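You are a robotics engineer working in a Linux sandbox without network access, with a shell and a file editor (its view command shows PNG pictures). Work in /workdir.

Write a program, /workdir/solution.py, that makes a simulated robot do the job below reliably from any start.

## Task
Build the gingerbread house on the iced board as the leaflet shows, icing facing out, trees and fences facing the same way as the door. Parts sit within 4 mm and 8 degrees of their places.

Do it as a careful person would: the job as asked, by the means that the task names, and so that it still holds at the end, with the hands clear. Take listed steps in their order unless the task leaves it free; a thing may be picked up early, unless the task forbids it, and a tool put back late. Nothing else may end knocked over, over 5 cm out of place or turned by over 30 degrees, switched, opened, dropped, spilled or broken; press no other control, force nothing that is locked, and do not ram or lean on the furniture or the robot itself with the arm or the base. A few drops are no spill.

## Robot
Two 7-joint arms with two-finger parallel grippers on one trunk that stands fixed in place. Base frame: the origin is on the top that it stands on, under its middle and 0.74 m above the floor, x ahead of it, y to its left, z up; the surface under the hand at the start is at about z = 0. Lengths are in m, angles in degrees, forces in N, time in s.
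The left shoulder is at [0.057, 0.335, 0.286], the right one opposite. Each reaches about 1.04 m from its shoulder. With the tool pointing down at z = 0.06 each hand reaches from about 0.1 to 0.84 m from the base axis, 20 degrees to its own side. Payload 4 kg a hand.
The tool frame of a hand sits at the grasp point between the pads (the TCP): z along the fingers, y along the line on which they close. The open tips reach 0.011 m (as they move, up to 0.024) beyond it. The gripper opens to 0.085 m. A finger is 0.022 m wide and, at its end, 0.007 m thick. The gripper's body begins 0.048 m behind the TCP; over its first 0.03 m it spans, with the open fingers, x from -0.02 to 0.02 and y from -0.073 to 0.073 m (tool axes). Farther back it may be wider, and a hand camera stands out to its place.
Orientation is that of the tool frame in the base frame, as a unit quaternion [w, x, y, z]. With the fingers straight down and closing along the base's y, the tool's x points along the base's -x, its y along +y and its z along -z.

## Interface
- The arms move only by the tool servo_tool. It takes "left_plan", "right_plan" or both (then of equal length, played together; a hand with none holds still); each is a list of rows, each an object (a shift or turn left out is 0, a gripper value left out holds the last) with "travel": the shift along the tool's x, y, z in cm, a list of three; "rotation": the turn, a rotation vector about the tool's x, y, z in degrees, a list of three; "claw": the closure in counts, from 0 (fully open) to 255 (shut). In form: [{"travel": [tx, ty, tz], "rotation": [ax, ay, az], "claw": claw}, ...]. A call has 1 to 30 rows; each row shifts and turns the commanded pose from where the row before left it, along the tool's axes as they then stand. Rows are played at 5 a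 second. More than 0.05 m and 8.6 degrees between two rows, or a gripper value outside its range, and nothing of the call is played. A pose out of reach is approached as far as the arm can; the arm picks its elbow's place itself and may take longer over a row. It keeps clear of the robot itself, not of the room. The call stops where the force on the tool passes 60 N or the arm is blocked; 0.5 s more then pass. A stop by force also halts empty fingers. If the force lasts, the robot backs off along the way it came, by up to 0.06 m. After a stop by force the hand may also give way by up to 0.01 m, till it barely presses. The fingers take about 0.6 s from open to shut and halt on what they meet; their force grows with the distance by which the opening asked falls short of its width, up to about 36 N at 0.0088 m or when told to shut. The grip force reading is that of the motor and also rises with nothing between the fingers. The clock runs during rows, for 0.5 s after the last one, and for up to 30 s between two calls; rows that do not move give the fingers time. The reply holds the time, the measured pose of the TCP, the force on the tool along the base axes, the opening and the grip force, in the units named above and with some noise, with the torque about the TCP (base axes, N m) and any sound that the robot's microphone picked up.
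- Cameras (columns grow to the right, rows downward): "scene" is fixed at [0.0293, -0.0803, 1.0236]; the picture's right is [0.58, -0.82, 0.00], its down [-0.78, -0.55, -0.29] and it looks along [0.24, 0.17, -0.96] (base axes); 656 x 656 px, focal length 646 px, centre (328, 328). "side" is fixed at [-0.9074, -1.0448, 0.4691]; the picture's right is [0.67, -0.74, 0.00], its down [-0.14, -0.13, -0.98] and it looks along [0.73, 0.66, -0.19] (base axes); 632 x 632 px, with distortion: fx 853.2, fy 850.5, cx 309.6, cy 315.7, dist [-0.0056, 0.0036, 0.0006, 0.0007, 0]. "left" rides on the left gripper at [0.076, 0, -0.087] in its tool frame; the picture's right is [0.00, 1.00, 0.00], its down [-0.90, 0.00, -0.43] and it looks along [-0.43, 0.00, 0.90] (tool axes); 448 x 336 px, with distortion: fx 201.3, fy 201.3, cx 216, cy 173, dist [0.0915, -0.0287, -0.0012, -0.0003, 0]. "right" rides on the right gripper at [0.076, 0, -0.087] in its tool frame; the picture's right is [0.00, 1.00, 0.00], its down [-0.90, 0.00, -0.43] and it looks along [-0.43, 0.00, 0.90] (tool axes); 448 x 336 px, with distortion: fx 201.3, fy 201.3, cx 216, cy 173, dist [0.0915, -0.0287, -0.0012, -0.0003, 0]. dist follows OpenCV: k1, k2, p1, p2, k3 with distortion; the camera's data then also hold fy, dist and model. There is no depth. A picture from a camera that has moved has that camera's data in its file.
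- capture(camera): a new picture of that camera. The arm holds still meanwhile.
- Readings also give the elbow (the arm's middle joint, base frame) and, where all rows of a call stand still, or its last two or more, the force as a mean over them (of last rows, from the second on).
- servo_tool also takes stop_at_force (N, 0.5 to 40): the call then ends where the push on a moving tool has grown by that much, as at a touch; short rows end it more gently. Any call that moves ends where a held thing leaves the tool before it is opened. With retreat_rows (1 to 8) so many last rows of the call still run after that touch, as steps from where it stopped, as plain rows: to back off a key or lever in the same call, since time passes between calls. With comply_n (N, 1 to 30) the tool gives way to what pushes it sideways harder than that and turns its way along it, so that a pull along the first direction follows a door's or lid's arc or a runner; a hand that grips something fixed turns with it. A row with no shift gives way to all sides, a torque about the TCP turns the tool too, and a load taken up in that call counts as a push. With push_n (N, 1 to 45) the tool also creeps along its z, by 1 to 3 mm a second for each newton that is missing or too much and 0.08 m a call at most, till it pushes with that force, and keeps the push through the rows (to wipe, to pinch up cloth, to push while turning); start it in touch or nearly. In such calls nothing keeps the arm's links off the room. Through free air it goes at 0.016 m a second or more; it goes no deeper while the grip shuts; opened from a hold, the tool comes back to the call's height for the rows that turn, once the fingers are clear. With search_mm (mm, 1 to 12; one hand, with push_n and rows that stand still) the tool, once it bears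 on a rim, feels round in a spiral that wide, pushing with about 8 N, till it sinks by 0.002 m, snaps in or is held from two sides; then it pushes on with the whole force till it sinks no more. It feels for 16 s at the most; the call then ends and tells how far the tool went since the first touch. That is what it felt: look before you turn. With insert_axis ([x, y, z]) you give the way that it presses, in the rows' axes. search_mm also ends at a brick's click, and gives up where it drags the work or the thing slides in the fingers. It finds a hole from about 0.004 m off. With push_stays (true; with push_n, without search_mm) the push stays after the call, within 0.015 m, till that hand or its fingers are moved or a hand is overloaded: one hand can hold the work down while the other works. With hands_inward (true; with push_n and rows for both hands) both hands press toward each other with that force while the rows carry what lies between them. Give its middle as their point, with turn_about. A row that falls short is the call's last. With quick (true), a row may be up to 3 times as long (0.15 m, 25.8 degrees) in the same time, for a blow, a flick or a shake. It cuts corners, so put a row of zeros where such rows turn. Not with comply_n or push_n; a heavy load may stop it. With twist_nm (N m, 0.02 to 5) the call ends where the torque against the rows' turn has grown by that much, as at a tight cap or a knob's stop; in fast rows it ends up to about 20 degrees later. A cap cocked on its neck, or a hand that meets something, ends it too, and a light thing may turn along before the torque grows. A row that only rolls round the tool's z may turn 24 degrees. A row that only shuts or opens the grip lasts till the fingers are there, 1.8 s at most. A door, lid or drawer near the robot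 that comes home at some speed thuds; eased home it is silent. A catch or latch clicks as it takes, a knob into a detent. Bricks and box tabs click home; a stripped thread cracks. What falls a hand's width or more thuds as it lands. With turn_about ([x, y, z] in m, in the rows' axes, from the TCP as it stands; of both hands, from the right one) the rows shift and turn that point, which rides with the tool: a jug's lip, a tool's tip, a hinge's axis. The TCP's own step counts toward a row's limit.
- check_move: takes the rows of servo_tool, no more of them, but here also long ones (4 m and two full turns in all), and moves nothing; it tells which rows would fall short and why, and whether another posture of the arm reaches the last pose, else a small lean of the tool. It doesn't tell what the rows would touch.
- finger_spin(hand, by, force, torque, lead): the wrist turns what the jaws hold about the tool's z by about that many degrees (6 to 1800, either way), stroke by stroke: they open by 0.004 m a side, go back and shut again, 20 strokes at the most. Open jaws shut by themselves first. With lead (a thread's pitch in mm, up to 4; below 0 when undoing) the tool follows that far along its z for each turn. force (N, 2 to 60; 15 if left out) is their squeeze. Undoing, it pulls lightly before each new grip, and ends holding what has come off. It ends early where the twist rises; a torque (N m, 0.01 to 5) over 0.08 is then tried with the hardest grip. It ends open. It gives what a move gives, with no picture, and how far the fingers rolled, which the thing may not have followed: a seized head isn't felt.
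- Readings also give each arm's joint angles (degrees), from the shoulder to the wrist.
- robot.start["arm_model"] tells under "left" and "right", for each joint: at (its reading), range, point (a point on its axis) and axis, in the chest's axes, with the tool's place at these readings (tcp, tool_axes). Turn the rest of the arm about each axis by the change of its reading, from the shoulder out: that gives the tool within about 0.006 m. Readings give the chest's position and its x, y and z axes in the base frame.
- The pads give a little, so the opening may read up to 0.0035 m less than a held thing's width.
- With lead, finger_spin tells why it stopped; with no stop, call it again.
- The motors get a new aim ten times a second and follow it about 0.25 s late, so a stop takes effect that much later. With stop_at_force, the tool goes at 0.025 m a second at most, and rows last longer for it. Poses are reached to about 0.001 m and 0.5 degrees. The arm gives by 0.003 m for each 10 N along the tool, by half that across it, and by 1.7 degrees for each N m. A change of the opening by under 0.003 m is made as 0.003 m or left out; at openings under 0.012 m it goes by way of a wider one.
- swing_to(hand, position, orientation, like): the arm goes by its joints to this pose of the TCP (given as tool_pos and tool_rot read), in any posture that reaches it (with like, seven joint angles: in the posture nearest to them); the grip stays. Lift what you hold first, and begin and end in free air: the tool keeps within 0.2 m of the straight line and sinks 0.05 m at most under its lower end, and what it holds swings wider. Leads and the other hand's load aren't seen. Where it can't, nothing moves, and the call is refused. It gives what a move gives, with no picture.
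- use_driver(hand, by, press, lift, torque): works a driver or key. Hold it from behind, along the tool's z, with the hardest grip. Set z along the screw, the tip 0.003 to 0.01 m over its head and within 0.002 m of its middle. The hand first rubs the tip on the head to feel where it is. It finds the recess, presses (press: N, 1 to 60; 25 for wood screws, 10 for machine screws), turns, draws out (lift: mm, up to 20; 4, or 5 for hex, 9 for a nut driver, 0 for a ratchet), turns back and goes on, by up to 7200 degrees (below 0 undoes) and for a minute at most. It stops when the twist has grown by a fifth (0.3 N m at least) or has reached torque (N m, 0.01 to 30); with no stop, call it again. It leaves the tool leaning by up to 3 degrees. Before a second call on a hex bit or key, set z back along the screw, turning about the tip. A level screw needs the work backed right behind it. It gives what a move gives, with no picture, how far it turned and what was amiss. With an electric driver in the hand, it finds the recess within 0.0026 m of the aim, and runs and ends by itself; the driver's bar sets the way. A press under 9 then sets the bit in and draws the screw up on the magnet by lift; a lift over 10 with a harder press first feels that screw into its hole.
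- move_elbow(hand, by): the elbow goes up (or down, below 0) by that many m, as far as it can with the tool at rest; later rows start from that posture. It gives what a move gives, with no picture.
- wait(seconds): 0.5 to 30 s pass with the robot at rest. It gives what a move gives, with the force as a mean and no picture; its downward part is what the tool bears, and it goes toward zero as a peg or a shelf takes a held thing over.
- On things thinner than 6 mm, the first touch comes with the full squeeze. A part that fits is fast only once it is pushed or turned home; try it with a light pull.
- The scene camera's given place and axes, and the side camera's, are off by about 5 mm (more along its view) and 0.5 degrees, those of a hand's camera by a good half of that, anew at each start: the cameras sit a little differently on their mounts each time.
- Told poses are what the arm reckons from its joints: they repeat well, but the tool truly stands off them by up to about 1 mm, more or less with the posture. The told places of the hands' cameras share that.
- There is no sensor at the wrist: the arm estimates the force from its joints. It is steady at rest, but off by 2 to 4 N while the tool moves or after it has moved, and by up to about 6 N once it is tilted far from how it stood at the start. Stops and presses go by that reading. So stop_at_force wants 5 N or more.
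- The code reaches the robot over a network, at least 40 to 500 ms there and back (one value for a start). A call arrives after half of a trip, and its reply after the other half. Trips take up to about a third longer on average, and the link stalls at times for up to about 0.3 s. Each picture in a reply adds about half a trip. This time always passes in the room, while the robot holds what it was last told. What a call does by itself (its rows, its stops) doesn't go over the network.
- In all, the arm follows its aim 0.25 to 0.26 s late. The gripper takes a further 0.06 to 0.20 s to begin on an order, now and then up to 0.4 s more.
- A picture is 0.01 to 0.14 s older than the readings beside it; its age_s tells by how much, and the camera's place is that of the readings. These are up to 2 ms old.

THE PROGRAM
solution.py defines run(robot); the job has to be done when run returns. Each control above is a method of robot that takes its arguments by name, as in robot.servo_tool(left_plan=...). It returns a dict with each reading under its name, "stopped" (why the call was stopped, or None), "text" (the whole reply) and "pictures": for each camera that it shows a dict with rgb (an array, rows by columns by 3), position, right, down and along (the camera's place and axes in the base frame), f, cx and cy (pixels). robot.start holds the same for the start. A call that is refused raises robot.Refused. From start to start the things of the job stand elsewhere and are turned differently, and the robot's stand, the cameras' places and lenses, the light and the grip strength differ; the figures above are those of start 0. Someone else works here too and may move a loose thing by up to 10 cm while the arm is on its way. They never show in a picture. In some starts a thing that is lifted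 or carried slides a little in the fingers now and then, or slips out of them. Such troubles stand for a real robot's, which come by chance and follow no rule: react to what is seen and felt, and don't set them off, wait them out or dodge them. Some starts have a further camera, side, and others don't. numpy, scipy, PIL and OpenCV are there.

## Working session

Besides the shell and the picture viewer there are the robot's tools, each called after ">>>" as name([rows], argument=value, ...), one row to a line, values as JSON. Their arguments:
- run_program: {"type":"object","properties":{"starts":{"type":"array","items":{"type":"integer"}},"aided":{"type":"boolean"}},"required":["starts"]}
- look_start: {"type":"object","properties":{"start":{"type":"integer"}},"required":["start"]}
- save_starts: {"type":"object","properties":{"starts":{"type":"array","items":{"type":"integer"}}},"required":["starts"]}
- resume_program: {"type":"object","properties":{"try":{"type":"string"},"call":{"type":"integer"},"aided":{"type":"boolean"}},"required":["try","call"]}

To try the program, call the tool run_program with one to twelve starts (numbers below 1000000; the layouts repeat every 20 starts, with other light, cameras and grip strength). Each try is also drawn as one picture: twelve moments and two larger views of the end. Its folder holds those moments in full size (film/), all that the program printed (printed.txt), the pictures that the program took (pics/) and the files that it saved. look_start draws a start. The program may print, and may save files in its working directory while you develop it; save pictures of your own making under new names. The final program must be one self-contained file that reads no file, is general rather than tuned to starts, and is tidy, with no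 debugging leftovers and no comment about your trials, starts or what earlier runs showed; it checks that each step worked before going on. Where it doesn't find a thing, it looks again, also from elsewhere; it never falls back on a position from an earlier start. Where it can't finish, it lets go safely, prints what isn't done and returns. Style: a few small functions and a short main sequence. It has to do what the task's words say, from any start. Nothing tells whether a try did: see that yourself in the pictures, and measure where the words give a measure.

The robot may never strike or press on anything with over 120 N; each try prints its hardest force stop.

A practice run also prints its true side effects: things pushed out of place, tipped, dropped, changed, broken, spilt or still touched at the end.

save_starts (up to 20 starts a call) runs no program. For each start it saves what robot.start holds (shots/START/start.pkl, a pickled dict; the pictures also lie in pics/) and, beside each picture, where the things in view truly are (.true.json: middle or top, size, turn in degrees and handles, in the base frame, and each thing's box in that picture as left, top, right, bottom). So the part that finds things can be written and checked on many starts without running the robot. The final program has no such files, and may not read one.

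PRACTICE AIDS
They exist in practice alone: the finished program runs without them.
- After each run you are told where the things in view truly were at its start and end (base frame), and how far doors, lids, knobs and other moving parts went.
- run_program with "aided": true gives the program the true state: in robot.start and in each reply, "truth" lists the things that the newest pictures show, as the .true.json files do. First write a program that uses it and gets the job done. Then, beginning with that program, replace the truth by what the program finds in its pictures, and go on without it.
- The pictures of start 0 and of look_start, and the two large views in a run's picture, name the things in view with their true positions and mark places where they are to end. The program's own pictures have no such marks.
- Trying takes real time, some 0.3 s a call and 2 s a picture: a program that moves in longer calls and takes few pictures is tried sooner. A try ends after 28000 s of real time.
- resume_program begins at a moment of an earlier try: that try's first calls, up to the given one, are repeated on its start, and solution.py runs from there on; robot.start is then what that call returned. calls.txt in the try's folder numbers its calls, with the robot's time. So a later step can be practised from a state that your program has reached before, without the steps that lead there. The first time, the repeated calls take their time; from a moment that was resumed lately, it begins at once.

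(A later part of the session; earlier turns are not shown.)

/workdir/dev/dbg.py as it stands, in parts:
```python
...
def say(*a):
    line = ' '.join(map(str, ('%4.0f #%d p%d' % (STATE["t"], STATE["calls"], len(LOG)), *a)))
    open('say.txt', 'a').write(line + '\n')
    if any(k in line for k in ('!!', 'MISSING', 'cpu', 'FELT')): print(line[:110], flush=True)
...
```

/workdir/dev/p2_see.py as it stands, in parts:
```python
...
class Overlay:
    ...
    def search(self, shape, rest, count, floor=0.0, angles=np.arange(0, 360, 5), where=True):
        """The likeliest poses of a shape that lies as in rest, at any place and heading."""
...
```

>>> resume_program(try="077_start186", call=379)

```text
start 186: the program ran to its end; ended at 850 s after 3 calls; force stops 0; side effects: none; picture: runs/079_start186/film.png
truly, at the start (base frame, m): iced board middle [0.4, -0.019, 0.009], turned -88.0 degrees; door gable middle [0.468, 0.196, 0.059], turned -94.0 degrees; window gable middle [0.478, 0.336, 0.059], turned -94.0 degrees; gingerbread wall middle [0.418, 0.34, 0.038], turned -94.0 degrees; biscuit tree middle [0.39, -0.171, 0.041], turned -83.0 degrees; biscuit fence middle [0.334, -0.206, 0.025], turned -83.0 degrees; gingerbread wall middle [0.408, 0.2, 0.038], turned -94.0 degrees; biscuit tree middle [0.4, -0.246, 0.041], turned -83.0 degrees; biscuit fence middle [0.347, -0.305, 0.025], turned -83.0 degrees; red lollipop middle [0.515, -0.367, 0.008], turned -70.0 degrees; roof slab middle [0.208, 0.293, 0.012], turned 158.0 degrees; roof slab middle [0.275, 0.15, 0.012], turned -93.0 degrees; biscuit chimney middle [0.224, -0.209, 0.019], turned 50.0 degrees; biscuit rack middle [0.37, -0.252, 0.009], turned -83.0 degrees; gingerbread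 leaflet middle [0.628, 0.01, 0.133], turned -90.0 degrees; biscuit rack middle [0.443, 0.268, 0.009], turned -94.0 degrees
truly, at the end (base frame, m): iced board middle [0.4, -0.019, 0.009], turned -88.0 degrees; door gable middle [0.39, -0.019, 0.059], turned -88.0 degrees; window gable middle [0.48, -0.017, 0.059], turned 92.0 degrees; gingerbread wall middle [0.437, -0.059, 0.038], turned 2.0 degrees; biscuit tree middle [0.39, -0.171, 0.041], turned -83.0 degrees; biscuit fence middle [0.334, -0.206, 0.025], turned -83.0 degrees; gingerbread wall middle [0.434, 0.023, 0.038], turned -178.0 degrees; biscuit tree middle [0.4, -0.246, 0.041], turned -83.0 degrees; biscuit fence middle [0.347, -0.305, 0.025], turned -83.0 degrees; red lollipop middle [0.515, -0.367, 0.008], turned -70.0 degrees; roof slab middle [0.208, 0.293, 0.012], turned 158.0 degrees; roof slab middle [0.436, 0.016, 0.098], turned -89.0 degrees; biscuit chimney middle [0.224, -0.209, 0.019], turned 50.0 degrees; gingerbread leaflet middle [0.628, 0.01, 0.133], turned -90.0 degrees; biscuit rack middle [0.443, 0.268, 0.009], turned -94.0 degrees; biscuit rack middle [0.37, -0.252, 0.009], turned -83.0 degrees
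time 848.4
left_tool_pos [0.2006, 0.5998, 0.2605]
left_tool_rot [0.0, -0.706, 0.708, 0.0]
left_joint angles [-105.7, 5.6, -46.2, 111.7, 4.5, 64.4, 147.9]
right_tool_pos [0.4223, 0.0455, 0.0944]
right_tool_rot [0.336, 0.931, 0.059, 0.129]
right_joint angles [70.0, 60.4, 13.8, 63.3, 21.3, 84.1, -60.3]
left_finger_gap 0.0852
right_finger_gap 0.072
```

View /workdir/runs/077_start186/film/07_861s.png

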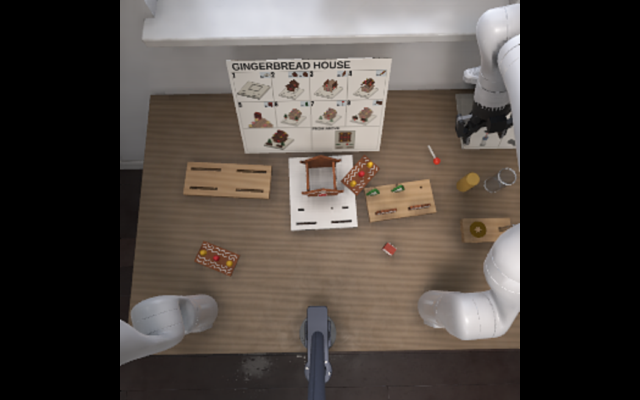

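```bash
cd /workdir/dev; cat > ../solution.py <<'E'
import pickle
def run(robot):
    s = robot.start
    print(s["text"]); print(s["stopped"]); print([k for k in s])
E
cat p5_plan.py
```

```text
# ---------------------------------------------------------------- the leaflet, and how to carry out a step of it

@dataclass(eq=False)
class Way:
    """A piece's poses from its seat: down to just over it, and then into the mouth of its slot."""
    approach: list
    dip: list

    def turned(self, T):
        """The same way for a piece that is turned by T in its seat."""
        return Way(*[list(inv(T) @ np.array(poses) @ T) for poses in (self.approach, self.dip)])


@dataclass(eq=False)
class Step:
    """A piece's seat on the board, the ways that lead there, and the turns that leave it alike."""
    name: str
    part: Part
    seat: np.ndarray
    ways: list
    turns: tuple = (0,)
    door: bool = False
    aside: bool = False


def up(mm, heading=0):
    return shift(z=mm * MM) @ turn("z", heading)


def corner_first(half_length, tilt):
    """Ways that dip one corner into the slot and slide it to the end, so that the other corner must fit."""
    def pose(side, along, height, share):
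        corner = side * half_length * MM
        return shift(corner + side * along * MM, 0, height * MM) @ turn("y", side * tilt * share) @ shift(-corner)

    return [Way([pose(s, -2.2, 38, 1), pose(s, -2.2, 17, 1)],
                [pose(s, -2.2, 14, 1), pose(s, -2.2, 9.3, 1), pose(s, 1.2, 9.3, 1), pose(s, 1.8, 6.5, 0), up(6)])
            for s in (1, -1)]


def leaflet_steps():
    def slot(x, y, heading=0):
        return shift(x * MM, y * MM, -12 * MM) @ turn("z", heading)

    def roof(side):
        return slot(0, 35, 90 - 90 * side) @ shift(52 * MM, 0, 61 * MM) @ turn("y", 40) @ shift(x=-34.2 * MM) @ turn("z", 90)

    between_gables = [Way([up(85, a), up(40, a), up(40), up(18)], [up(14), up(8)]) for a in (25, -25)]
    uphill = shift(y=3 * MM)
    down_to_hooks = [Way([uphill @ up(30), uphill @ up(12)], [uphill @ up(4), uphill @ up(1.5), up(1.5)])]
    sides = (("left", -1), ("right", 1))
    return [Step("door gable", GABLE, slot(0, -10), corner_first(45, 3.5), door=True),
            Step("window gable", GABLE, slot(0, 80, 180), corner_first(45, 3.5)),
            *[Step(f"{name} wall", WALL, slot(41.5 * s, 35, 90 * s), between_gables) for name, s in sides],
            *[Step(f"{name} roof slab", SLAB, roof(s), down_to_hooks, (0, 180)) for name, s in sides],
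            Step("chimney", CHIMNEY, slot(0, 35) @ up(103), [Way([up(35), up(10)], [up(5), up(3)])], (0, 180)),
            *[Step(f"{name} tree", TREE, slot(66 * s, -52), corner_first(9, 13)) for name, s in sides],
            Step("lollipop", LOLLIPOP, slot(26, -52), [Way([up(40), up(18)], [up(14), up(8)])], tuple(range(0, 360, 15))),
            *[Step(f"{name} fence", FENCE, slot(52 * s, -94), corner_first(30, 5)) for name, s in sides]]


@dataclass(eq=False)
class Plan:
    """held: the piece in the tool frame; seat and way as in a step; above: the shift by which the piece is lifted;
    q_pick, q_seat and q_entry: joint angles over the piece, at its seat and over its seat; gap: the opening to take it."""
    cost: float
    arm: Arm
    held: np.ndarray
    width: float
    seat: np.ndarray
    way: Way
    q_pick: np.ndarray
    q_seat: np.ndarray
    q_entry: np.ndarray = None
    above: np.ndarray = None
    gap: float = None


def tilt_of(T):
    """The angle between a pose's z and the vertical."""
    return np.degrees(np.arccos(abs(T[..., 2, 2]).clip(max=1)))


def hides_stick(piece, grasp):
    """Whether this is the lollipop, and the camera of a hand at this pose has its stick behind its ball."""
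    return piece.shape is LOLLIPOP and unit((inv(piece.pose) @ grasp @ LENS)[:3, 3] - LOLLIPOP.ball)[2] > 0.87


def grasps(room, piece, holds):
    """The free tool poses that take these holds of a piece, each with the width there and how awkward it is."""
    ground = 0.018 if piece.bottom > 0.009 else 0.0
    spins = range(0, 180, 20) if piece.shape is LOLLIPOP and is_upright(piece) else [0]
    for grip in holds:
        reach, skin = reach_of_tips(grip.width), gripper(round(opening(grip.width) / MM)).skin
        tips = [(a, b * grip.width / 2, reach) for a in (-0.011, 0.011) for b in (-1, 1)]
        for spin, flip, lean in product(spins, (0, 180), grip.leans):
            G = turn("z", spin) @ grip.pose @ turn("y", lean) @ turn("z", flip) @ shift(z=0.011 - reach)
            G = piece.pose @ shift(z=max(0, grip.floor - carry(G, tips)[:, 2].min())) @ G
            G = shift(z=max(0, ground + 1.5 * MM - carry(G, tips)[:, 2].min())) @ G
            if G[2, 2] < -0.45 and distance_from(room.pieces(piece), np.insert(carry(G, skin), 3, 0, 1), False) > 0:
                yield G, grip.width, grip.cost + (tilt_of(G) / 28) ** 2 + 4 * room.bumps_near(G) + 4 * hides_stick(piece, G)


def opening(width, play=0.006):
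    """How far the fingers open round a piece; unless more play is asked for, just enough to let it go."""
    return min(width + play, 0.08)


def tightness(arm, poses, q, gap, piece):
    """The cost of how near the arm comes to other things at these poses: infinite if it would touch them."""
    room, balls = arm.room, arm.outline(poses, q, gap)
    free = min(distance_from(room.fixed + room.pieces(piece), balls, False), arm.off_itself(poses, q),
               arm.off_other(poses, q, True) - 0.01)
    if min(free, distance_from([room.board], balls)) < 0.4 * MM:
        return np.inf
    return 3 * ramp(free, 0.015, 0) + min(6.0, ramp(room.off_clutter(balls), 0.01, 0).sum() / 40)


def lift_for(room, piece, grasp, width):
    """The shift that lifts a piece free, or None.

    It leads straight up or, from under something, back along the fingers or toward the lollipop's tip.
    """
    skin = carry(piece.pose, piece.shape.skin)
    lowest = Body(gripper(round(opening(width, 0.016) / MM)), grasp).bottom
    height = max(skin[:, 2].max() + 0.018 - lowest, 0.035)
    back = grasp[:3, 2] / grasp[2, 2]
    slant = UP + np.cross(grasp[:3, 1], np.cross(grasp[:3, 1], piece.pose[:3, 2])) * [0.6, 0.6, 0]
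    overhangs = room.fixed + [p for p in room.built if p.shape in (GABLE, SLAB) and piece.shape is LOLLIPOP]
    for lift in height * np.array([UP] if piece.shape.flat else [UP, back, 1.5 * back, slant]):
        path = np.r_[np.linspace(lift / 2, lift, 3), lift + np.outer([0.02, 0.04], UP)]
        if distance_from(overhangs, np.insert(np.concatenate(path[:, None] + skin[::5]), 3, 0.004, 1)) > 0:
            return shift(*lift)
    return None


def work_out(plan, piece):
    """Complete a plan by the moves at both ends, and add to its cost; tells whether they can be made."""
    arm, room = plan.arm, plan.arm.room
    grasp = piece.pose @ inv(plan.held)
    plan.above = lift_for(room, piece, grasp, plan.width)
    if plan.above is None:
        return False
    pick = np.array([grasp, *between(grasp, plan.above @ grasp, 6)])
    place = room.board.pose @ plan.seat @ np.array([np.eye(4), plan.way.dip[1], *plan.way.approach[::-1]]) @ inv(plan.held)
    q_pick, q_place = arm.follow(plan.q_pick, pick), arm.follow(plan.q_seat, place)
    if q_pick is None or q_place is None:
        return False
    plan.q_pick, plan.q_entry = q_pick[-1], q_place[-1]
    plan.cost += tightness(arm, place, q_place, opening(plan.width), piece)
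    plays = [(0.007, 0)] if room.bumps_near(grasp) else [(0.016, 0), (0.007, 5)]
    for play, penalty in plays if plan.cost < np.inf else ():
        plan.gap = opening(plan.width, play)
        cost = tightness(arm, pick, q_pick, plan.gap, piece)
        if cost < np.inf:
            plan.cost += cost + penalty
            return True
    return False


def can_carry(plan, piece):
    arm, room = plan.arm, plan.arm.room
    start = plan.above @ piece.pose @ inv(plan.held)
    entry = room.board.pose @ plan.seat @ plan.way.approach[0] @ inv(plan.held)
    with room.without(piece), arm.supposing(plan.width):
        return arm.route(start, plan.q_pick, entry, plan.q_entry, Body(piece.shape, plan.held), alone=True) is not None


def plans(arms, step, piece):
    """The ways to bring a piece to its seat with one grasp, best first. A wall's iced side is left to the other hand."""
    board, rough, done = arms[0].room.board.pose, [], []
    found = list(grasps(arms[0].room, piece, piece.shape.holds + piece.shape.makeshifts * step.aside))
    if not found:
        return
    tools, widths, awkward = map(np.array, zip(*found))
    held = inv(tools) @ piece.pose
    for arm in arms:
        q_pick, pick_cost = arm.kin.postures(tools)
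        options = [(i, step.seat @ turn("z", a)) for i in np.flatnonzero(np.isfinite(pick_cost)) for a in step.turns]
        options = [(i, seat) for i, seat in options if (seat @ inv(held[i]))[2, 2] < -0.25]
        if options:
            seated = np.array([board @ seat @ inv(held[i]) for i, seat in options])
            for (i, seat), tilt, q, cost in zip(options, tilt_of(seated), *arm.kin.postures(seated)):
                cost += pick_cost[i] + awkward[i] + (tilt / 45) ** 2 + abs(q - q_pick[i]).max() / 150
                cost += 1.5 * (piece.shape is WALL and (board @ seat)[1, 1] * arm.stand[0, 1] < 0)
                ways = [way.turned(inv(step.seat) @ seat) for way in step.ways]
                rough += [Plan(cost, arm, held[i], widths[i], seat, way, q_pick[i], q) for way in ways]
    rough = sorted((plan for plan in rough if plan.cost < 20), key=lambda plan: plan.cost)
    while rough or done:
        best = min(done, key=lambda plan: plan.cost, default=None)
        if rough and (best is None or rough[0].cost < best.cost):
            plan = rough.pop(0)
            if work_out(plan, piece):
                done.append(plan)
        else:
            done.remove(best)
            if can_carry(best, piece):
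                yield best


def facing(arm, target, across):
    """Postures from which an arm's camera sees a point, those first that are near and look along a direction."""
    q, lenses = arm.kin.repertoire
    sight = target - lenses[:, :3, 3]
    x, y, z = np.einsum("nij,ni->jn", lenses[:, :3, :3], sight)
    distance = norm(sight, axis=1)
    keep = np.flatnonzero((abs(x) < 0.65 * z) & (abs(y + 0.2 * z) < 0.32 * z) & (abs(distance - 0.27) < 0.11))
    keep = keep[np.argsort(distance[keep] / (0.3 + abs(unit(sight[keep]) @ across)) + 0.01 * arm.kin.strain(q[keep]))]
    return lenses[keep] @ inv(LENS), q[keep]


def lookouts(plan, load):
    """Poses and joint angles from which the other hand sees the load's place when poised and its height when seated.

    Those come first that leave the least doubt.
    """
    worker, watcher, room, part = plan.arm, plan.arm.other, plan.arm.room, load.shape
    poses = [room.board.pose @ plan.seat @ T for T in (plan.way.approach[0], plan.way.approach[-1], np.eye(4))]
    tools = np.array(poses) @ inv(load.pose)
    tools = np.r_[tools, [tools[2] @ shift(z=-0.04)]]
    bulk = worker.balls(tools, worker.kin.solve(tools, [plan.q_entry] * 4)[0], plan.width)
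    keep_off = np.concatenate([*bulk, worker.stand, load_balls(tools[:3], load)])
    hands = [Body(gripper(round(plan.width / MM)), tool) for tool in tools]
    known = [prior_for(part, play_in_hand(load)) + insight(worker.imagine(tools[i], [hands[i]]), part, poses[i], room)
             for i in (1, 2)]

    def doubt(tool):
        shots = [watcher.imagine(tool, [hands[i], Body(gripper(85), tool)], bulk[i, 9:-4]) for i in (1, 2)]
        total = [before + insight(shot, part, T, room) for before, shot, T in zip(known, shots, poses[1:])]
        first, last = np.sqrt(np.diagonal(inv(total), axis1=1, axis2=2))
        return norm(first * [1, 1, 1, 0.03, 0.03, 0]) + norm(last * [0, 0, 1, 0, 0.015, 0])

    def is_free(tool, q):
        balls = watcher.balls([tool], q[None], OPEN)[0, 1:]
        return ball_gap(balls, keep_off) > 0.012 and room.clearance(balls) > 0.015 and watcher.off_itself([tool], q[None]) > 0.015

    free = (found for found in zip(*facing(watcher, carry(poses[1], part.middle), tools[1][:3, 1])) if is_free(*found))
    return sorted(islice(free, 60), key=lambda found: doubt(found[0]))


def detours(arms, step, piece):
    """Steps that lay a piece down in a free place from where one grasp brings it to its seat, with their costs."""
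    room, part = arms[0].room, piece.shape
    spots = [np.array([[x, y, 0.02, 0.03]]) for x in np.arange(0.14, 0.5, 0.05) for y in np.arange(-0.35, 0.36, 0.05)]
    with room.without(piece):
        spots = [s[0, :3] for s in spots if min(distance_from(room.bodies(), s, False), room.off_clutter(s)[0]) > 0.04]
    rest = np.eye(4) if part.flat else part.rest
    rise = [inv(rest) @ up(mm) @ rest for mm in (40, 10, 5)]
    for spot in sorted(spots, key=lambda spot: norm(spot - piece.middle))[:24:2]:
        for heading in range(0, 360, 60):
            pose = shift(*spot[:2]) @ turn("z", heading) @ shift(*-carry(rest, part.middle) * [1, 1, 0]) @ rest
            aside = Step(f"{step.name} laid aside", part, inv(room.board.pose) @ pose, [Way(rise[:1], rise[1:])], aside=True)
            first = next(plans(arms, aside, piece), None)
            with room.without(piece):
                second = first and next(plans(arms, step, Body(part, pose)), None)
            if second:
                yield first.cost + second.cost, aside
```

>>> resume_program(try="077_start186", call=372)

```text
start 186: the program ran to its end; ended at 830 s after 0 calls; force stops 0; side effects: none; picture: runs/080_start186/film.png
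truly, at the start (base frame, m): iced board middle [0.4, -0.019, 0.009], turned -88.0 degrees; door gable middle [0.468, 0.196, 0.059], turned -94.0 degrees; window gable middle [0.478, 0.336, 0.059], turned -94.0 degrees; gingerbread wall middle [0.418, 0.34, 0.038], turned -94.0 degrees; biscuit tree middle [0.39, -0.171, 0.041], turned -83.0 degrees; biscuit fence middle [0.334, -0.206, 0.025], turned -83.0 degrees; gingerbread wall middle [0.408, 0.2, 0.038], turned -94.0 degrees; biscuit tree middle [0.4, -0.246, 0.041], turned -83.0 degrees; biscuit fence middle [0.347, -0.305, 0.025], turned -83.0 degrees; red lollipop middle [0.515, -0.367, 0.008], turned -70.0 degrees; roof slab middle [0.208, 0.293, 0.012], turned 158.0 degrees; roof slab middle [0.275, 0.15, 0.012], turned -93.0 degrees; biscuit chimney middle [0.224, -0.209, 0.019], turned 50.0 degrees; biscuit rack middle [0.37, -0.252, 0.009], turned -83.0 degrees; gingerbread leaflet middle [0.628, 0.01, 0.133], turned -90.0 degrees; biscuit rack middle [0.443, 0.268, 0.009], turned -94.0 degrees
truly, at the end (base frame, m): iced board middle [0.4, -0.019, 0.009], turned -88.0 degrees; door gable middle [0.39, -0.019, 0.059], turned -88.0 degrees; window gable middle [0.48, -0.017, 0.059], turned 92.0 degrees; gingerbread wall middle [0.437, -0.059, 0.038], turned 2.0 degrees; biscuit tree middle [0.39, -0.171, 0.041], turned -83.0 degrees; biscuit fence middle [0.334, -0.206, 0.025], turned -83.0 degrees; gingerbread wall middle [0.434, 0.023, 0.038], turned -178.0 degrees; biscuit tree middle [0.4, -0.246, 0.041], turned -83.0 degrees; biscuit fence middle [0.347, -0.305, 0.025], turned -83.0 degrees; red lollipop middle [0.515, -0.367, 0.008], turned -70.0 degrees; roof slab middle [0.208, 0.293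, 0.012], turned 158.0 degrees; roof slab middle [0.436, 0.016, 0.098], turned -89.0 degrees; biscuit chimney middle [0.224, -0.209, 0.019], turned 50.0 degrees; gingerbread leaflet middle [0.628, 0.01, 0.133], turned -90.0 degrees; biscuit rack middle [0.443, 0.268, 0.009], turned -94.0 degrees; biscuit rack middle [0.37, -0.252, 0.009], turned -83.0 degrees
time: 830.1
left_tool_pos: [0.4751, -0.0364, 0.2092]
left_tool_rot: [0.105, 0.466, 0.861, 0.172]
left_wrist_force: [0.9, -1.6, 2.4]
left_ft_torque: [0.27, 0.17, -0.06]
left_finger_gap: 0.0852
left_finger_force: 0.1
left_joint angles: [27.8, 45.1, -50.4, 78.7, 56.9, 81.4, 151.5]
left_elbow: [0.3238, 0.1999, 0.586]
right_tool_pos: [0.4217, 0.0456, 0.1842]
right_tool_rot: [0.336, 0.931, 0.06, 0.128]
right_wrist_force: [-0.5, -0.3, -2.4]
right_ft_torque: [-0.21, -0.49, -0.02]
right_finger_gap: 0.072
right_finger_force: 0.0
right_joint angles: [70.1, 53.7, 14.3, 59.9, 22.3, 92.8, -55.5]
right_elbow: [0.181, -0.012, 0.534]
right hand out of reach, approached as far as the arm can: row 3 (row 3: the arm would meet the other arm; short by 0.02 m and 0.0 degrees)
right joints allow a turn about the tool's z of: [110.0, -20.0]
chest position: [0.0002, 0.0002, 0.2858]
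chest axes: [[1.0, 0.0, 0.0], [0.0, 1.0, 0.0], [0.0, 0.0, 1.0]]
None
['stopped', 'text', 'time', 'left_tool_pos', 'left_tool_rot', 'left_wrist_force', 'left_ft_torque', 'left_finger_gap', 'left_finger_force', 'left_joint angles', 'left_elbow', 'right_tool_pos', 'right_tool_rot', 'right_wrist_force', 'right_ft_torque', 'right_finger_gap', 'right_finger_force', 'right_joint angles', 'right_elbow', 'right hand out of reach, approached as far as the arm can', "right joints allow a turn about the tool's z of", 'chest position', 'chest axes', 'pictures', 'arm_model']
```

```bash
cd /workdir/dev; cp final_v6.py ../solution.py; grep -n "def heard" -A16 dbg.py; cd ..; grep -h "out of reach" runs/*/say.txt runs/*/printed.txt | cut -c1-260 | sort | uniq | tail -40; grep -l "out of reach" runs/*/say.txt; grep -c REFUSED runs/0[67]*/say.txt | grep -v ":0"
```

```text
26:def heard(arm):
27-    r = arm.reply; STATE["t"] = r["time"]
28-    lines = [l for l in r["text"].splitlines() if "heard" in l]
29-    if lines or r["stopped"]: say("  !!", arm.side, r["stopped"], lines)
30-import os
31-RESUME = os.environ.get("RESUME") or None
32-def unbody(b): return Body(globals()[b[0]], b[1])
33-def wrap(robot):
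34-    class Spy:
35-        def __getattr__(self, name):
36-            f = getattr(robot, name)
37-            if name not in ("servo_tool", "capture", "swing_to", "wait"): return f
38-            def call(**k):
39-                STATE["calls"] += 1
40-                r = f(**k)
41-                if "truth" in r: STATE["truth"] = merge(r["truth"], STATE["truth"])
42-                return r
['stopped', 'text', 'time', 'left_tool_pos', 'left_tool_rot', 'left_wrist_force', 'left_ft_torque', 'left_finger_gap', 'left_finger_force', 'left_joint angles', 'left_elbow', 'right_tool_pos', 'right_tool_rot', 'right_wrist_force', 'right_ft_torque', 'right_fi
right hand out of reach, approached as far as the arm can: row 3 (row 3: the arm would meet the other arm; short by 0.02 m and 0.0 degrees)
runs/070_start138/say.txt:1
runs/070_start155/say.txt:1
runs/074_start121/say.txt:1
runs/075_start122/say.txt:5
runs/075_start161/say.txt:1
runs/076_start128/say.txt:1
runs/076_start132/say.txt:1
```

```bash
cd /workdir; python - <<'E'
import glob,re,numpy as np
n=0
for f in sorted(glob.glob('runs/0[5-7]*/say.txt')):
    for l in open(f):
        m=re.search(r'\[(\w+)\] \[([^\]]*)\] ypr \[([^\]]*)\]',l)
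        if m:
            n+=1
            v=np.array(m[2].split(),float); a=np.array(m[3].split(),float)
            if np.linalg.norm(v)>3 or abs(a).max()>1.5: print(f[5:17],l.strip()[:150])
print(n)
E
sed -n 42,140p dev/dbg.py; grep -n "glide(" dev/p?_*.py
```

```text
070_start121 1295 #748 p198     [seated] [-2.7 -0.3 -1.5] ypr [-0.1  0.1  0.2] F=[1.3, 0.9, 7.3] gap=6.6 grip=2.9
074_start121 1298 #768 p60     [regripped] [-0.5  1.1 -2.9] ypr [0.2 0.3 0.2] F=[1.2, -0.3, 0.8] gap=22.0 grip=29.1
074_start121 1299 #769 p60     [righted] [-0.5  1.1 -3. ] ypr [0.2 0.3 0.2] F=[1.2, -0.3, 0.8] gap=22.0 grip=29.2
074_start121 1301 #770 p60     [light] [-0.4  1.1 -2.9] ypr [0.2 0.3 0.2] F=[1.2, -0.3, 0.8] gap=22.0 grip=1.1
074_start121 1302 #771 p60     [open] [-0.4  1.1 -2.9] ypr [0.2 0.3 0.2] F=[1.1, -0.3, 0.8] gap=33.6 grip=0.1
074_start121 1309 #776 p62     [regripped] [-0.1  0.2 -3.4] ypr [0.2 0.3 0.2] F=[0.3, 0.6, 0.4] gap=22.0 grip=29.7
074_start121 1310 #777 p62     [righted] [-0.2  0.2 -3.4] ypr [0.2 0.3 0.2] F=[0.3, 0.6, 0.4] gap=22.0 grip=29.5
074_start121 1312 #779 p62     [open] [-0.   0.5 -3.3] ypr [0.2 0.3 0.2] F=[0.3, 0.5, -0.1] gap=34.3 grip=0.1
074_start121 1318 #784 p64     [regripped] [-0.1  0.8 -3.1] ypr [0.2 0.3 0.2] F=[-0.2, 0.8, 0.7] gap=22.0 grip=29.9
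074_start121 1319 #785 p64     [righted] [-0.1  0.8 -3. ] ypr [0.2 0.3 0.2] F=[-0.2, 0.9, 0.7] gap=22.0 grip=29.2
074_start121 1320 #786 p64     [open] [-0.1  0.8 -2.9] ypr [0.2 0.3 0.2] F=[-0.2, 0.8, 0.5] gap=34.3 grip=0.1
074_start121 1328 #791 p66     [regripped] [ 0.2  1.2 -3.7] ypr [0.1 0.3 0.2] F=[0.9, 1.0, 0.2] gap=22.0 grip=29.1
074_start121 1328 #792 p66     [righted] [ 0.1  1.2 -3.6] ypr [0.1 0.3 0.2] F=[0.9, 1.0, 0.2] gap=22.0 grip=29.0
074_start121 1330 #793 p66     [light] [ 0.2  1.2 -3.5] ypr [0.1 0.3 0.2] F=[0.9, 1.0, 0.1] gap=22.0 grip=1.0
074_start121 1330 #794 p66     [open] [ 0.2  1.2 -3.4] ypr [0.1 0.3 0.2] F=[0.8, 1.0, 0.0] gap=33.6 grip=0.0
074_start121 1338 #799 p68     [regripped] [ 0.2  0.3 -4. ] ypr [0.1 0.3 0.2] F=[-0.4, 0.9, 0.0] gap=22.0 grip=29.9
074_start121 1338 #800 p68     [righted] [ 0.1  0.3 -3.9] ypr [0.1 0.3 0.2] F=[-0.4, 0.9, -0.1] gap=22.0 grip=29.3
074_start121 1340 #802 p68     [open] [ 0.1  0.5 -4.2] ypr [0.1 0.3 0.2] F=[-0.3, 0.9, -0.8] gap=34.3 grip=0.0
074_start121 1348 #807 p70     [regripped] [ 0.9  1.1 -3.9] ypr [0.1 0.3 0.2] F=[0.9, 0.3, -0.2] gap=22.0 grip=28.5
074_start121 1348 #808 p70     [righted] [ 0.8  1.1 -3.8] ypr [0.1 0.3 0.2] F=[0.9, 0.3, -0.2] gap=22.0 grip=29.2
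074_start121 1349 #809 p70     [open] [ 0.9  1.1 -3.7] ypr [0.1 0.3 0.2] F=[0.9, 0.2, -0.4] gap=34.3 grip=0.1
074_start121 1357 #814 p72     [regripped] [ 0.6  1.3 -4.6] ypr [0.1 0.3 0.2] F=[0.5, -0.1, 0.2] gap=22.0 grip=29.1
074_start121 1358 #815 p72     [righted] [ 0.7  1.3 -4.7] ypr [0.1 0.3 0.2] F=[0.5, -0.1, 0.2] gap=22.0 grip=28.9
074_start121 1359 #816 p72     [light] [ 0.9  1.4 -4.6] ypr [0.1 0.3 0.2] F=[0.5, 0.0, 0.1] gap=22.0 grip=0.8
074_start121 1360 #817 p72     [open] [ 0.8  1.  -4.5] ypr [0.1 0.3 0.2] F=[0.8, -0.2, -0.6] gap=33.6 grip=0.0
074_start121 1367 #822 p74     [regripped] [ 0.4  0.9 -5. ] ypr [0.2 0.3 0.2] F=[0.8, 0.5, 0.5] gap=22.0 grip=29.0
074_start121 1368 #823 p74     [righted] [ 0.5  0.9 -5.1] ypr [0.1 0.3 0.1] F=[0.8, 0.6, 0.4] gap=22.0 grip=29.7
074_start121 1370 #825 p74     [open] [ 0.3  0.8 -5.1] ypr [0.1 0.3 0.1] F=[0.6, 0.1, -0.1] gap=34.3 grip=0.0
074_start121 1377 #830 p76     [regripped] [ 0.2  0.3 -4.6] ypr [0.1 0.3 0.1] F=[-0.2, -0.1, 0.2] gap=22.0 grip=29.3
074_start121 1378 #831 p76     [righted] [-0.   0.3 -4.4] ypr [0.1 0.3 0.1] F=[-0.1, -0.1, 0.3] gap=22.0 grip=28.8
074_start121 1379 #832 p76     [open] [ 0.   0.3 -4.3] ypr [0.1 0.3 0.1] F=[-0.1, -0.2, 0.1] gap=34.3 grip=0.1
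074_start121 1386 #837 p78     [regripped] [ 0.   1.  -4.3] ypr [0.2 0.1 0. ] F=[1.5, 0.9, -0.2] gap=22.0 grip=29.4
074_start121 1386 #838 p78     [righted] [ 0.5  1.  -4.6] ypr [0.2 0.1 0. ] F=[1.6, 0.9, -0.3] gap=22.0 grip=29.2
074_start121 1388 #839 p78     [light] [ 0.5  0.6 -4.6] ypr [ 0.2  0.7 -0. ] F=[0.6, 0.4, -0.3] gap=22.0 grip=0.7
074_start121 1389 #840 p78     [open] [ 0.5  0.6 -4.6] ypr [ 0.2  0.7 -0. ] F=[0.6, 0.3, -0.6] gap=33.6 grip=0.0
074_start121 1396 #845 p80     [regripped] [-0.1  0.7 -4.3] ypr [0.2 0.7 0.2] F=[1.1, -0.2, 0.5] gap=22.0 grip=29.8
074_start121 1397 #846 p80     [righted] [ 0.1  0.7 -4.5] ypr [0.2 0.7 0.2] F=[1.1, -0.2, 0.5] gap=22.0 grip=29.5
074_start121 1399 #848 p80     [open] [ 0.3  0.8 -4.6] ypr [ 0.1  0.7 -0. ] F=[1.1, 0.1, 0.1] gap=34.3 grip=0.0
074_start121 1406 #853 p82     [regripped] [ 0.  1. -4.] ypr [0.2 0.7 0.1] F=[0.6, 0.9, 0.6] gap=22.0 grip=29.3
074_start121 1407 #854 p82     [righted] [ 0.2  1.  -4.2] ypr [0.2 0.7 0.1] F=[0.6, 0.9, 0.6] gap=22.0 grip=28.9
074_start121 1408 #855 p82     [open] [ 0.3  1.  -4.1] ypr [0.2 0.7 0.1] F=[0.6, 0.9, 0.5] gap=34.3 grip=0.1
074_start121 1415 #860 p84     [regripped] [-0.   0.5 -4. ] ypr [0.2 0.6 0.1] F=[1.1, 0.6, -0.4] gap=22.0 grip=29.2
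074_start121 1416 #861 p84     [righted] [ 0.2  0.5 -4.2] ypr [0.2 0.6 0.1] F=[1.2, 0.6, -0.6] gap=22.0 grip=29.4
074_start121 1417 #862 p84     [light] [ 0.2  0.7 -3.9] ypr [0.1 0.6 0.1] F=[0.8, 0.3, -0.4] gap=22.0 grip=1.1
074_start121 1418 #863 p84     [open] [ 0.2  0.7 -3.9] ypr [ 0.1  0.7 -0. ] F=[0.9, 0.4, -0.6] gap=33.6 grip=0.1
074_start121 1425 #868 p86     [regripped] [-0.2  0.9 -3.2] ypr [0.2 0.6 0.1] F=[1.2, 0.9, 0.4] gap=22.0 grip=29.5
074_start121 1426 #869 p86     [righted] [-0.1  0.9 -3.3] ypr [0.2 0.6 0.1] F=[1.3, 0.9, 0.4] gap=22.0 grip=29.0
074_start121 1428 #871 p86     [open] [-0.1  0.7 -3.3] ypr [0.1 0.6 0.1] F=[1.8, 0.7, 0.4] gap=34.3 grip=0.0
074_start121 1435 #876 p88     [regripped] [-0.2  0.8 -3.5] ypr [0.1 0.6 0.1] F=[1.1, 0.1, -0.9] gap=22.0 grip=29.1
074_start121 1436 #877 p88     [righted] [ 0.5  1.  -4.2] ypr [0.2 0.8 0. ] F=[0.4, 0.7, -0.4] gap=22.0 grip=28.6
074_start121 1437 #878 p88     [open] [-0.2  1.1 -3.6] ypr [0.3 0.3 0. ] F=[1.0, 0.2, -1.4] gap=34.3 grip=0.1
074_start121 1444 #883 p90     [regripped] [ 0.1  0.3 -4.3] ypr [0.3 0.3 0.2] F=[0.5, 0.7, 1.0] gap=22.0 grip=29.1
074_start121 1444 #884 p90     [righted] [-0.   0.3 -4.3] ypr [0.3 0.3 0.2] F=[0.5, 0.7, 1.0] gap=22.0 grip=29.5
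074_start121 1446 #885 p90     [light] [ 0.   0.3 -4.2] ypr [0.3 0.3 0.2] F=[0.5, 0.6, 0.9] gap=22.0 grip=1.0
074_start121 1447 #886 p90     [open] [ 0.   0.3 -4.2] ypr [0.3 0.3 0.2] F=[0.5, 0.6, 0.9] gap=33.6 grip=0.1
074_start121 1454 #891 p92     [regripped] [-0.3  1.  -3.9] ypr [0.3 0.3 0.2] F=[-0.6, -0.2, 0.6] gap=22.0 grip=29.4
074_start121 1454 #892 p92     [righted] [-0.4  1.  -3.9] ypr [0.3 0.3 0.2] F=[-0.6, -0.2, 0.6] gap=22.0 grip=29.3
074_start121 1456 #894 p92     [open] [-0.4  1.1 -3.8] ypr [0.3 0.3 0.2] F=[-0.2, 0.1, 0.4] gap=34.3 grip=0.1
074_start121 1473 #906 p96     [regripped] [ 0.3  1.2 -3.7] ypr [0.1 0.2 0.1] F=[-1.1, 0.8, 0.6] gap=22.0 grip=29.7
074_start121 1473 #907 p96     [righted] [ 0.1  1.2 -3.6] ypr [0.1 0.2 0.1] F=[-1.1, 0.8, 0.6] gap=22.0 grip=29.2
074_start121 1475 #908 p96     [light] [ 0.2  1.2 -3.5] ypr [0.1 0.2 0.1] F=[-1.1, 0.9, 0.3] gap=22.0 grip=1.4
074_start121 1476 #909 p96     [open] [ 0.2  1.2 -3.5] ypr [ 0.2  0.3 -0. ] F=[-1.0, 0.8, 0.4] gap=33.6 grip=0.2
074_start121 1483 #914 p98     [regripped] [ 0.4  0.5 -3.7] ypr [0.2 0.4 0.1] F=[-0.6, 1.4, 1.8] gap=22.0 grip=29.4
074_start121 1484 #915 p98     [righted] [ 0.4  0.5 -3.7] ypr [ 0.2  0.3 -0. ] F=[-0.6, 1.4, 1.7] gap=22.0 grip=29.3
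074_start121 1485 #917 p98     [open] [ 0.5  0.5 -3.8] ypr [0.2 0.4 0.1] F=[-0.5, 1.2, 1.2] gap=34.3 grip=0.0
074_start121 1492 #922 p100     [regripped] [ 0.9  0.3 -4.5] ypr [ 0.2  0.3 -0. ] F=[0.8, 0.1, 0.2] gap=22.0 grip=29.5
074_start121 1493 #923 p100     [righted] [ 0.8  0.2 -4.4] ypr [ 0.2  0.3 -0. ] F=[0.8, 0.1, 0.1] gap=22.0 grip=28.5
074_start121 1494 #924 p100     [open] [ 0.8  0.2 -4.4] ypr [ 0.2  0.3 -0. ] F=[0.8, 0.1, 0.0] gap=34.3 grip=0.0
074_start121 1502 #929 p102     [regripped] [ 1.   0.9 -4.3] ypr [ 0.2  0.3 -0. ] F=[-0.1, 1.8, -0.2] gap=22.0 grip=29.4
074_start121 1502 #930 p102     [righted] [ 1.   0.9 -4.3] ypr [ 0.2  0.3 -0. ] F=[0.0, 1.8, -0.1] gap=22.0 grip=29.0
074_start121 1504 #931 p102     [light] [ 1.   0.9 -4.3] ypr [ 0.2  0.3 -0. ] F=[0.0, 1.8, -0.3] gap=22.0 grip=2.0
074_start121 1505 #932 p102     [open] [ 1.   0.9 -4.3] ypr [ 0.2  0.3 -0. ] F=[0.0, 1.8, -0.3] gap=33.6 grip=0.1
074_start121 1512 #937 p104     [regripped] [ 1.1  0.4 -4. ] ypr [ 0.2  0.3 -0. ] F=[0.9, -0.4, 0.2] gap=22.0 grip=29.2
074_start121 1512 #938 p104     [righted] [ 0.8  0.5 -4.1] ypr [0.2 0.2 0.1] F=[1.5, -1.6, -0.1] gap=22.0 grip=29.4
074_start121 1515 #940 p104     [open] [ 0.9  0.5 -4.3] ypr [ 0.2  0.3 -0. ] F=[1.7, -0.5, -0.4] gap=28.3 grip=0.0
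076_start132 1801 #929 p293     [in] [-1.2  0.6 -3.3] ypr [-0.3  0.4 -0. ] F=[-0.8, -3.5, 8.4] gap=21.6 grip=40.0
076_start132 1811 #939 p297     [in] [-1.2  0.6 -3.5] ypr [-0.1  0.1  0.2] F=[0.1, -2.0, 9.3] gap=21.6 grip=40.2
076_start132 1892 #1019 p329     [in] [-1.8  0.4 -2.7] ypr [-0.2 -0.3  0.4] F=[-0.2, -3.1, 8.5] gap=21.6 grip=40.1
076_start132 1912 #1039 p337     [in] [-1.9 -0.1 -3.6] ypr [-0.3 -0.  -0.1] F=[0.5, -3.1, 7.7] gap=21.6 grip=39.8
076_start132 1932 #1059 p345     [in] [-1.3  1.2 -3.1] ypr [ 0.3 -0.3  0.3] F=[1.3, -4.0, 8.5] gap=21.6 grip=40.5
076_start132 1942 #1069 p349     [in] [-1.2  0.9 -2.9] ypr [ 0.4 -0.3 -0.1] F=[0.4, -3.0, 9.1] gap=21.6 grip=40.1
2617
                return r
            return call
    spy = Spy(); spy.start = robot.start
    if RESUME:
        STATE["saved"] = pickle.load(open(RESUME, 'rb')); STATE["calls"] = STATE["saved"]["calls"]
        spy.start = {**STATE["saved"]["start"], **{k: v for k, v in spy.wait(seconds=0.5).items() if k != "pictures"}}
    STATE["start"] = {k: v for k, v in spy.start.items()}; STATE["truth"] = spy.start.get("truth", [])
    return spy
def merge(new, old):
    keep_old = [u for u in old if not any(t["name"] == u["name"] for t in new) or (sum(t["name"] == u["name"] for t in new) < sum(t["name"] == u["name"] for t in old)
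                and min(norm(np.subtract(t["centre"], u["centre"])) for t in new if t["name"] == u["name"]) == max(min(norm(np.subtract(t["centre"], v["centre"])) for t in new if t["name"] == u["name"]) for v in old if v["name"] == u["name"]))]
    return new + keep_old
def save_state(site):
    r = site.room
    if r.clutter is None: return
    pickle.dump(dict(start=STATE["start"], calls=STATE["calls"], claws=[a.claw for a in site.arms], clutter=r.clutter.data.astype(np.float32),
                     cams=[(c.mount, c.white) for c in (site.camera, site.arms[0].camera, site.arms[1].camera)], shares=[b.share for b in r.loose],
                     **{k: [body(b) for b in v] for k, v in dict(loose=r.loose, built=r.built, fixed=r.fixed[1:], two=[r.board, r.unseen]).items()}), open('state%d.pkl' % len(r.built), 'wb'))
def begin(site, steps):
    STATE["site"] = site
    if RESUME:
        def restore():
            d, r = STATE["saved"], site.room
            r.loose, r.built, more, (r.board, r.unseen) = [[unbody(b) for b in d[k]] for k in ("loose", "built", "fixed", "two")]
            r.fixed += more; r.clutter = cKDTree(d["clutter"])
            for b, s in zip(r.loose, d["shares"]): b.share = s
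            for c, (m, w) in zip((site.camera, site.arms[0].camera, site.arms[1].camera), d["cams"]): c.mount, c.white = m, w
            for a, c in zip(site.arms, d["claws"]): a.claw = c
            for b, s in zip(r.built, steps): b.step = s
            del steps[:len(r.built)]
            del steps[LIMIT:]
        restore(); site.surveyed = site.up_to_date = True
LIMIT = 12
def error(site, piece):
    ts = [t for t in STATE["truth"] if piece.shape.name.split()[-1] in t["name"]]
    if not ts: return ''
    t = min(ts, key=lambda t: norm(piece.middle - t["centre"]))
    return 'err %s tilt %s' % (((piece.middle - t["centre"]) * 1000).round(1), t.get("tilt"))
def state(arm, tag=''):
    r = arm.reply
    say('    [%s] %s F=%s gap=%.1f grip=%.1f' % (tag, show(inv(arm.aim) @ arm.tool), r[arm.side + '_wrist_force'], arm.gap * 1000, arm.grip))
def audit(site):
    ts = STATE["truth"]; b = [t for t in ts if t["name"] == "iced board"]
    if not b: return ''
    B = shift(*b[0]["centre"][:2], 0.018) @ turn("z", b[0]["yaw"]); out = []
    for step in leaflet_steps()[:len(site.room.built)]:
        c = carry(B @ step.seat, step.part.middle)
        t = min([t for t in ts if step.part.name.split()[-1] in t["name"]], key=lambda t: norm(c - t["centre"]))
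        out.append('%s%s/%s' % (step.part.name[:2], ((t["centre"] - c) * 1000).round().astype(int), t["tilt"]))
    return ' '.join(out)
dev/p3_arm.py:245:    def glide(self, *goals, step=0.04, **options):
dev/p3_arm.py:262:        stopped = self.glide(*goals, **options)
dev/p6_work.py:36:    if arm.glide(shift(z=-10 * MM) @ arm.aim, step=MM, stop_at_force=6):
dev/p6_work.py:49:    if arm.glide(above @ grasp, grasp, stop_at_force=9):
dev/p6_work.py:88:    arm.glide(shift(z=0.5 * MM) @ goal, stop_at_force=6)
dev/p6_work.py:128:    arm.glide(*[ahead @ T for T in dip], step=0.002, stop_at_force=7)
dev/p6_work.py:136:        arm.glide(goal @ inv(arm.tool) @ arm.aim, step=0.003, stop_at_force=7)
dev/p6_work.py:172:    arm.glide(shift(*back - lean) @ tool, step=0.002, stop_at_force=7)
dev/p6_work.py:253:            arm.glide(shift(z=0.03) @ arm.aim, step=0.01)
dev/p6_work.py:258:            arm.glide(shift(z=0.05) @ arm.aim, step=0.012)
```

```bash
cd /workdir; grep -n "no hand can get" -B8 -A6 runs/076_start128/say.txt | cut -c1-200 | head -70
```

```text
429-1393 #688 p166     [open] [-0.2 -0.7 -0.2] ypr [ 0.2  0.  -0.1] F=[2.0, -0.4, -0.8] gap=34.4 grip=0.0
430-1396 #691 p168   board [-0.1 -0.2  0. ] ypr [-0.  0. -0.] [('122/131', '[-0.  -0.1  0.1] ypr [ 0.  0. -0.]'), ('102/102', '[-0.2 -1.1  0.4] ypr [ 0. -0. -0.]')]
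431-1396 #691 p168   regard lollipop [-0.5  0.4 -0.6] ypr [-0.1  0.1  0.1] 92/97 
432-1396 #691 p168   LEAN [-0.2   0.23 56.69]
433-1396 #691 p168   PLACED lollipop [-0.14  0.27 -0.31]
434-1396 #691 p168   PLACED lollipop [-0.14  0.27 -0.31]
435-1396 #691 p168   TRUE 
436-1396 #691 p168 STEP left fence
437:1405 #693 p168 TROUBLE no hand can get a close look
438-1490 #714 p176 board [ 361.5 -118.8   19.7] ypr [-88.6   0.    0. ] 936/936
439-1490 #714 p176   found fence [ 355.  -410.4    6.6] ypr [89.8 -0.  -0. ] 0.95 
440-1490 #714 p176   found fence [ 355.6 -310.6    6.7] ypr [89.8  0.   0. ] 0.95 
441:1490 #714 p176 TROUBLE no hand can get a close look
442-1596 #757 p191 board [ 361.9 -119.2   19.6] ypr [-88.6   0.    0. ] 2044/2044
443-1596 #757 p191   found fence [ 355.3 -310.6    7. ] ypr [89.7 -0.  -0. ] 0.91 
444-1596 #757 p191   found fence [ 355.2 -410.8    6.7] ypr [90. -0. -0.] 0.90 
445-1607 #759 p192   refit fence [1.2 0.3 0. ] ypr [ 0.4  0.  -0. ] 52/54 
446-1607 #759 p192   face False icing 0.76 red 0.00
447-1607 #759 p192   PLACED left fence 256.3 mm 1.7 deg [242.5  82.7  -0.5] ypr [-1.7 -0.  -0. ]
```

```bash
cd /workdir/dev; cat lib.py | head -40; ls ../shots | head -30; cat build.sh; cat sub.py
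```

```text
import pickle,json,time,sys,glob
exec(''.join(open('/workdir/dev/'+f).read() for f in ('p1_geom.py','p2_see.py','p3_arm.py','p5_plan.py')))
from mont import mont
np.set_printoptions(precision=2,suppress=True,linewidth=200)
def heard(a): pass
def keep(s,t): return s
def show(T): return '%s ypr %s'%(T[:3,3]*1000,Rotation.from_matrix(T[:3,:3]).as_euler('ZYX',degrees=True))
def draw(shot,items,sc=3,crop=None,mask=None):
    im=cv2.resize(shot.rgb.astype(np.uint8),None,fx=sc,fy=sc,interpolation=cv2.INTER_CUBIC)
    for shape,T in items:
        p=shot.pixels(shape.rim(carry(inv(T),shot.pose[:3,3]))[0],T)
        for q in (p+.5)*sc-.5: cv2.circle(im,tuple(int(round(a*4)) for a in q),3,(0,255,255),-1,cv2.LINE_AA,2)
    if mask is not None:
        m=cv2.resize(mask,None,fx=sc,fy=sc,interpolation=cv2.INTER_NEAREST); im[cv2.Canny(m*255,50,100)>0]=(255,0,255)
    if crop:
        c=(shot.pixels(items[0][0].middle,items[0][1])*sc).astype(int); c=np.clip(c,crop,np.array(im.shape[1::-1])-crop); im=im[c[1]-crop:c[1]+crop,c[0]-crop:c[0]+crop]
    return im
def truth(i):
    seen={}
    for f in glob.glob(f'/workdir/shots/{i%20}/pics/*.true.json'):
        for t in json.load(open(f))['things']: seen[(t['name'],tuple(t['centre']))]=t
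    return list(seen.values())
PARTS={'door gable':GABLE,'window gable':GABLE,'gingerbread wall':WALL,'biscuit tree':TREE,'biscuit fence':FENCE,'roof slab':SLAB,'biscuit chimney':CHIMNEY,'red lollipop':LOLLIPOP}
def truth_pose(t):
    p=PARTS[t['name']]; yaw=t['yaw']+(90 if p is SLAB else 0)
    if p is LOLLIPOP: return shift(*t['centre'][:2])@turn('z',yaw+LOLLI_YAW)@shift(*-carry(p.rest,p.middle)*[1,1,0])@p.rest
    return shift(*t['centre'][:2])@turn('z',yaw)@p.rest
LOLLI_YAW=270
class Fake:
    def __init__(s,i): s.start=pickle.load(open(f'/workdir/shots/{i}/start.pkl','rb'))
def truth_room(i):
    room=Room(); rb=Fake(i); arms=[Arm(rb,s,room) for s in ('left','right')]; arms[0].other,arms[1].other=arms[::-1]
    pts=[np.array([[5,5,5.]])]
    for t in truth(i):
        if t['name']=='gingerbread leaflet':
            leaf=shift(*t['centre'][:2])@turn('z',t['yaw']+90)@shift(x=-.0965)
            room.fixed+=[Body(LEAFLET,leaf),Body(WINDOW_WALL,leaf)]; room.unseen=Body(UNSEEN,leaf)
        elif t['name']=='iced board': room.board=Body(BOARD,shift(*t['centre'][:2],.018)@turn('z',t['yaw']))
        elif t['name'] in PARTS:
            b=Body(PARTS[t['name']],truth_pose(t)); b.door=t['name']=='door gable'; room.loose.append(b)
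0
1
10
11
115
116
12
121
13
14
15
16
17
18
19
2
3
4
5
6
7
8
9
900
901
902
903
904
905
906
#!/bin/bash
cd /workdir/dev
if [ "$1" = final ]; then python strip.py
else cat p1_geom.py p2_see.py p3_arm.py p4_site.py p5_plan.py p6_work.py dbg.py "$@" > ../solution.py; fi
python -c "exec(open('../solution.py').read())" && wc -l ../solution.py; python -m pyflakes ../solution.py 2>/dev/null | head
def sub(f,a,b,n=1):
    s=open(f).read(); assert s.count(a)>=1,(f,a); open(f,'w').write(s.replace(a,b) if n==0 else s.replace(a,b,n))
def cut(f,a,b,new):
    s=open(f).read(); i=s.index(a); j=s.index(b,i) if b else len(s); open(f,'w').write(s[:i]+new+s[j:])
```

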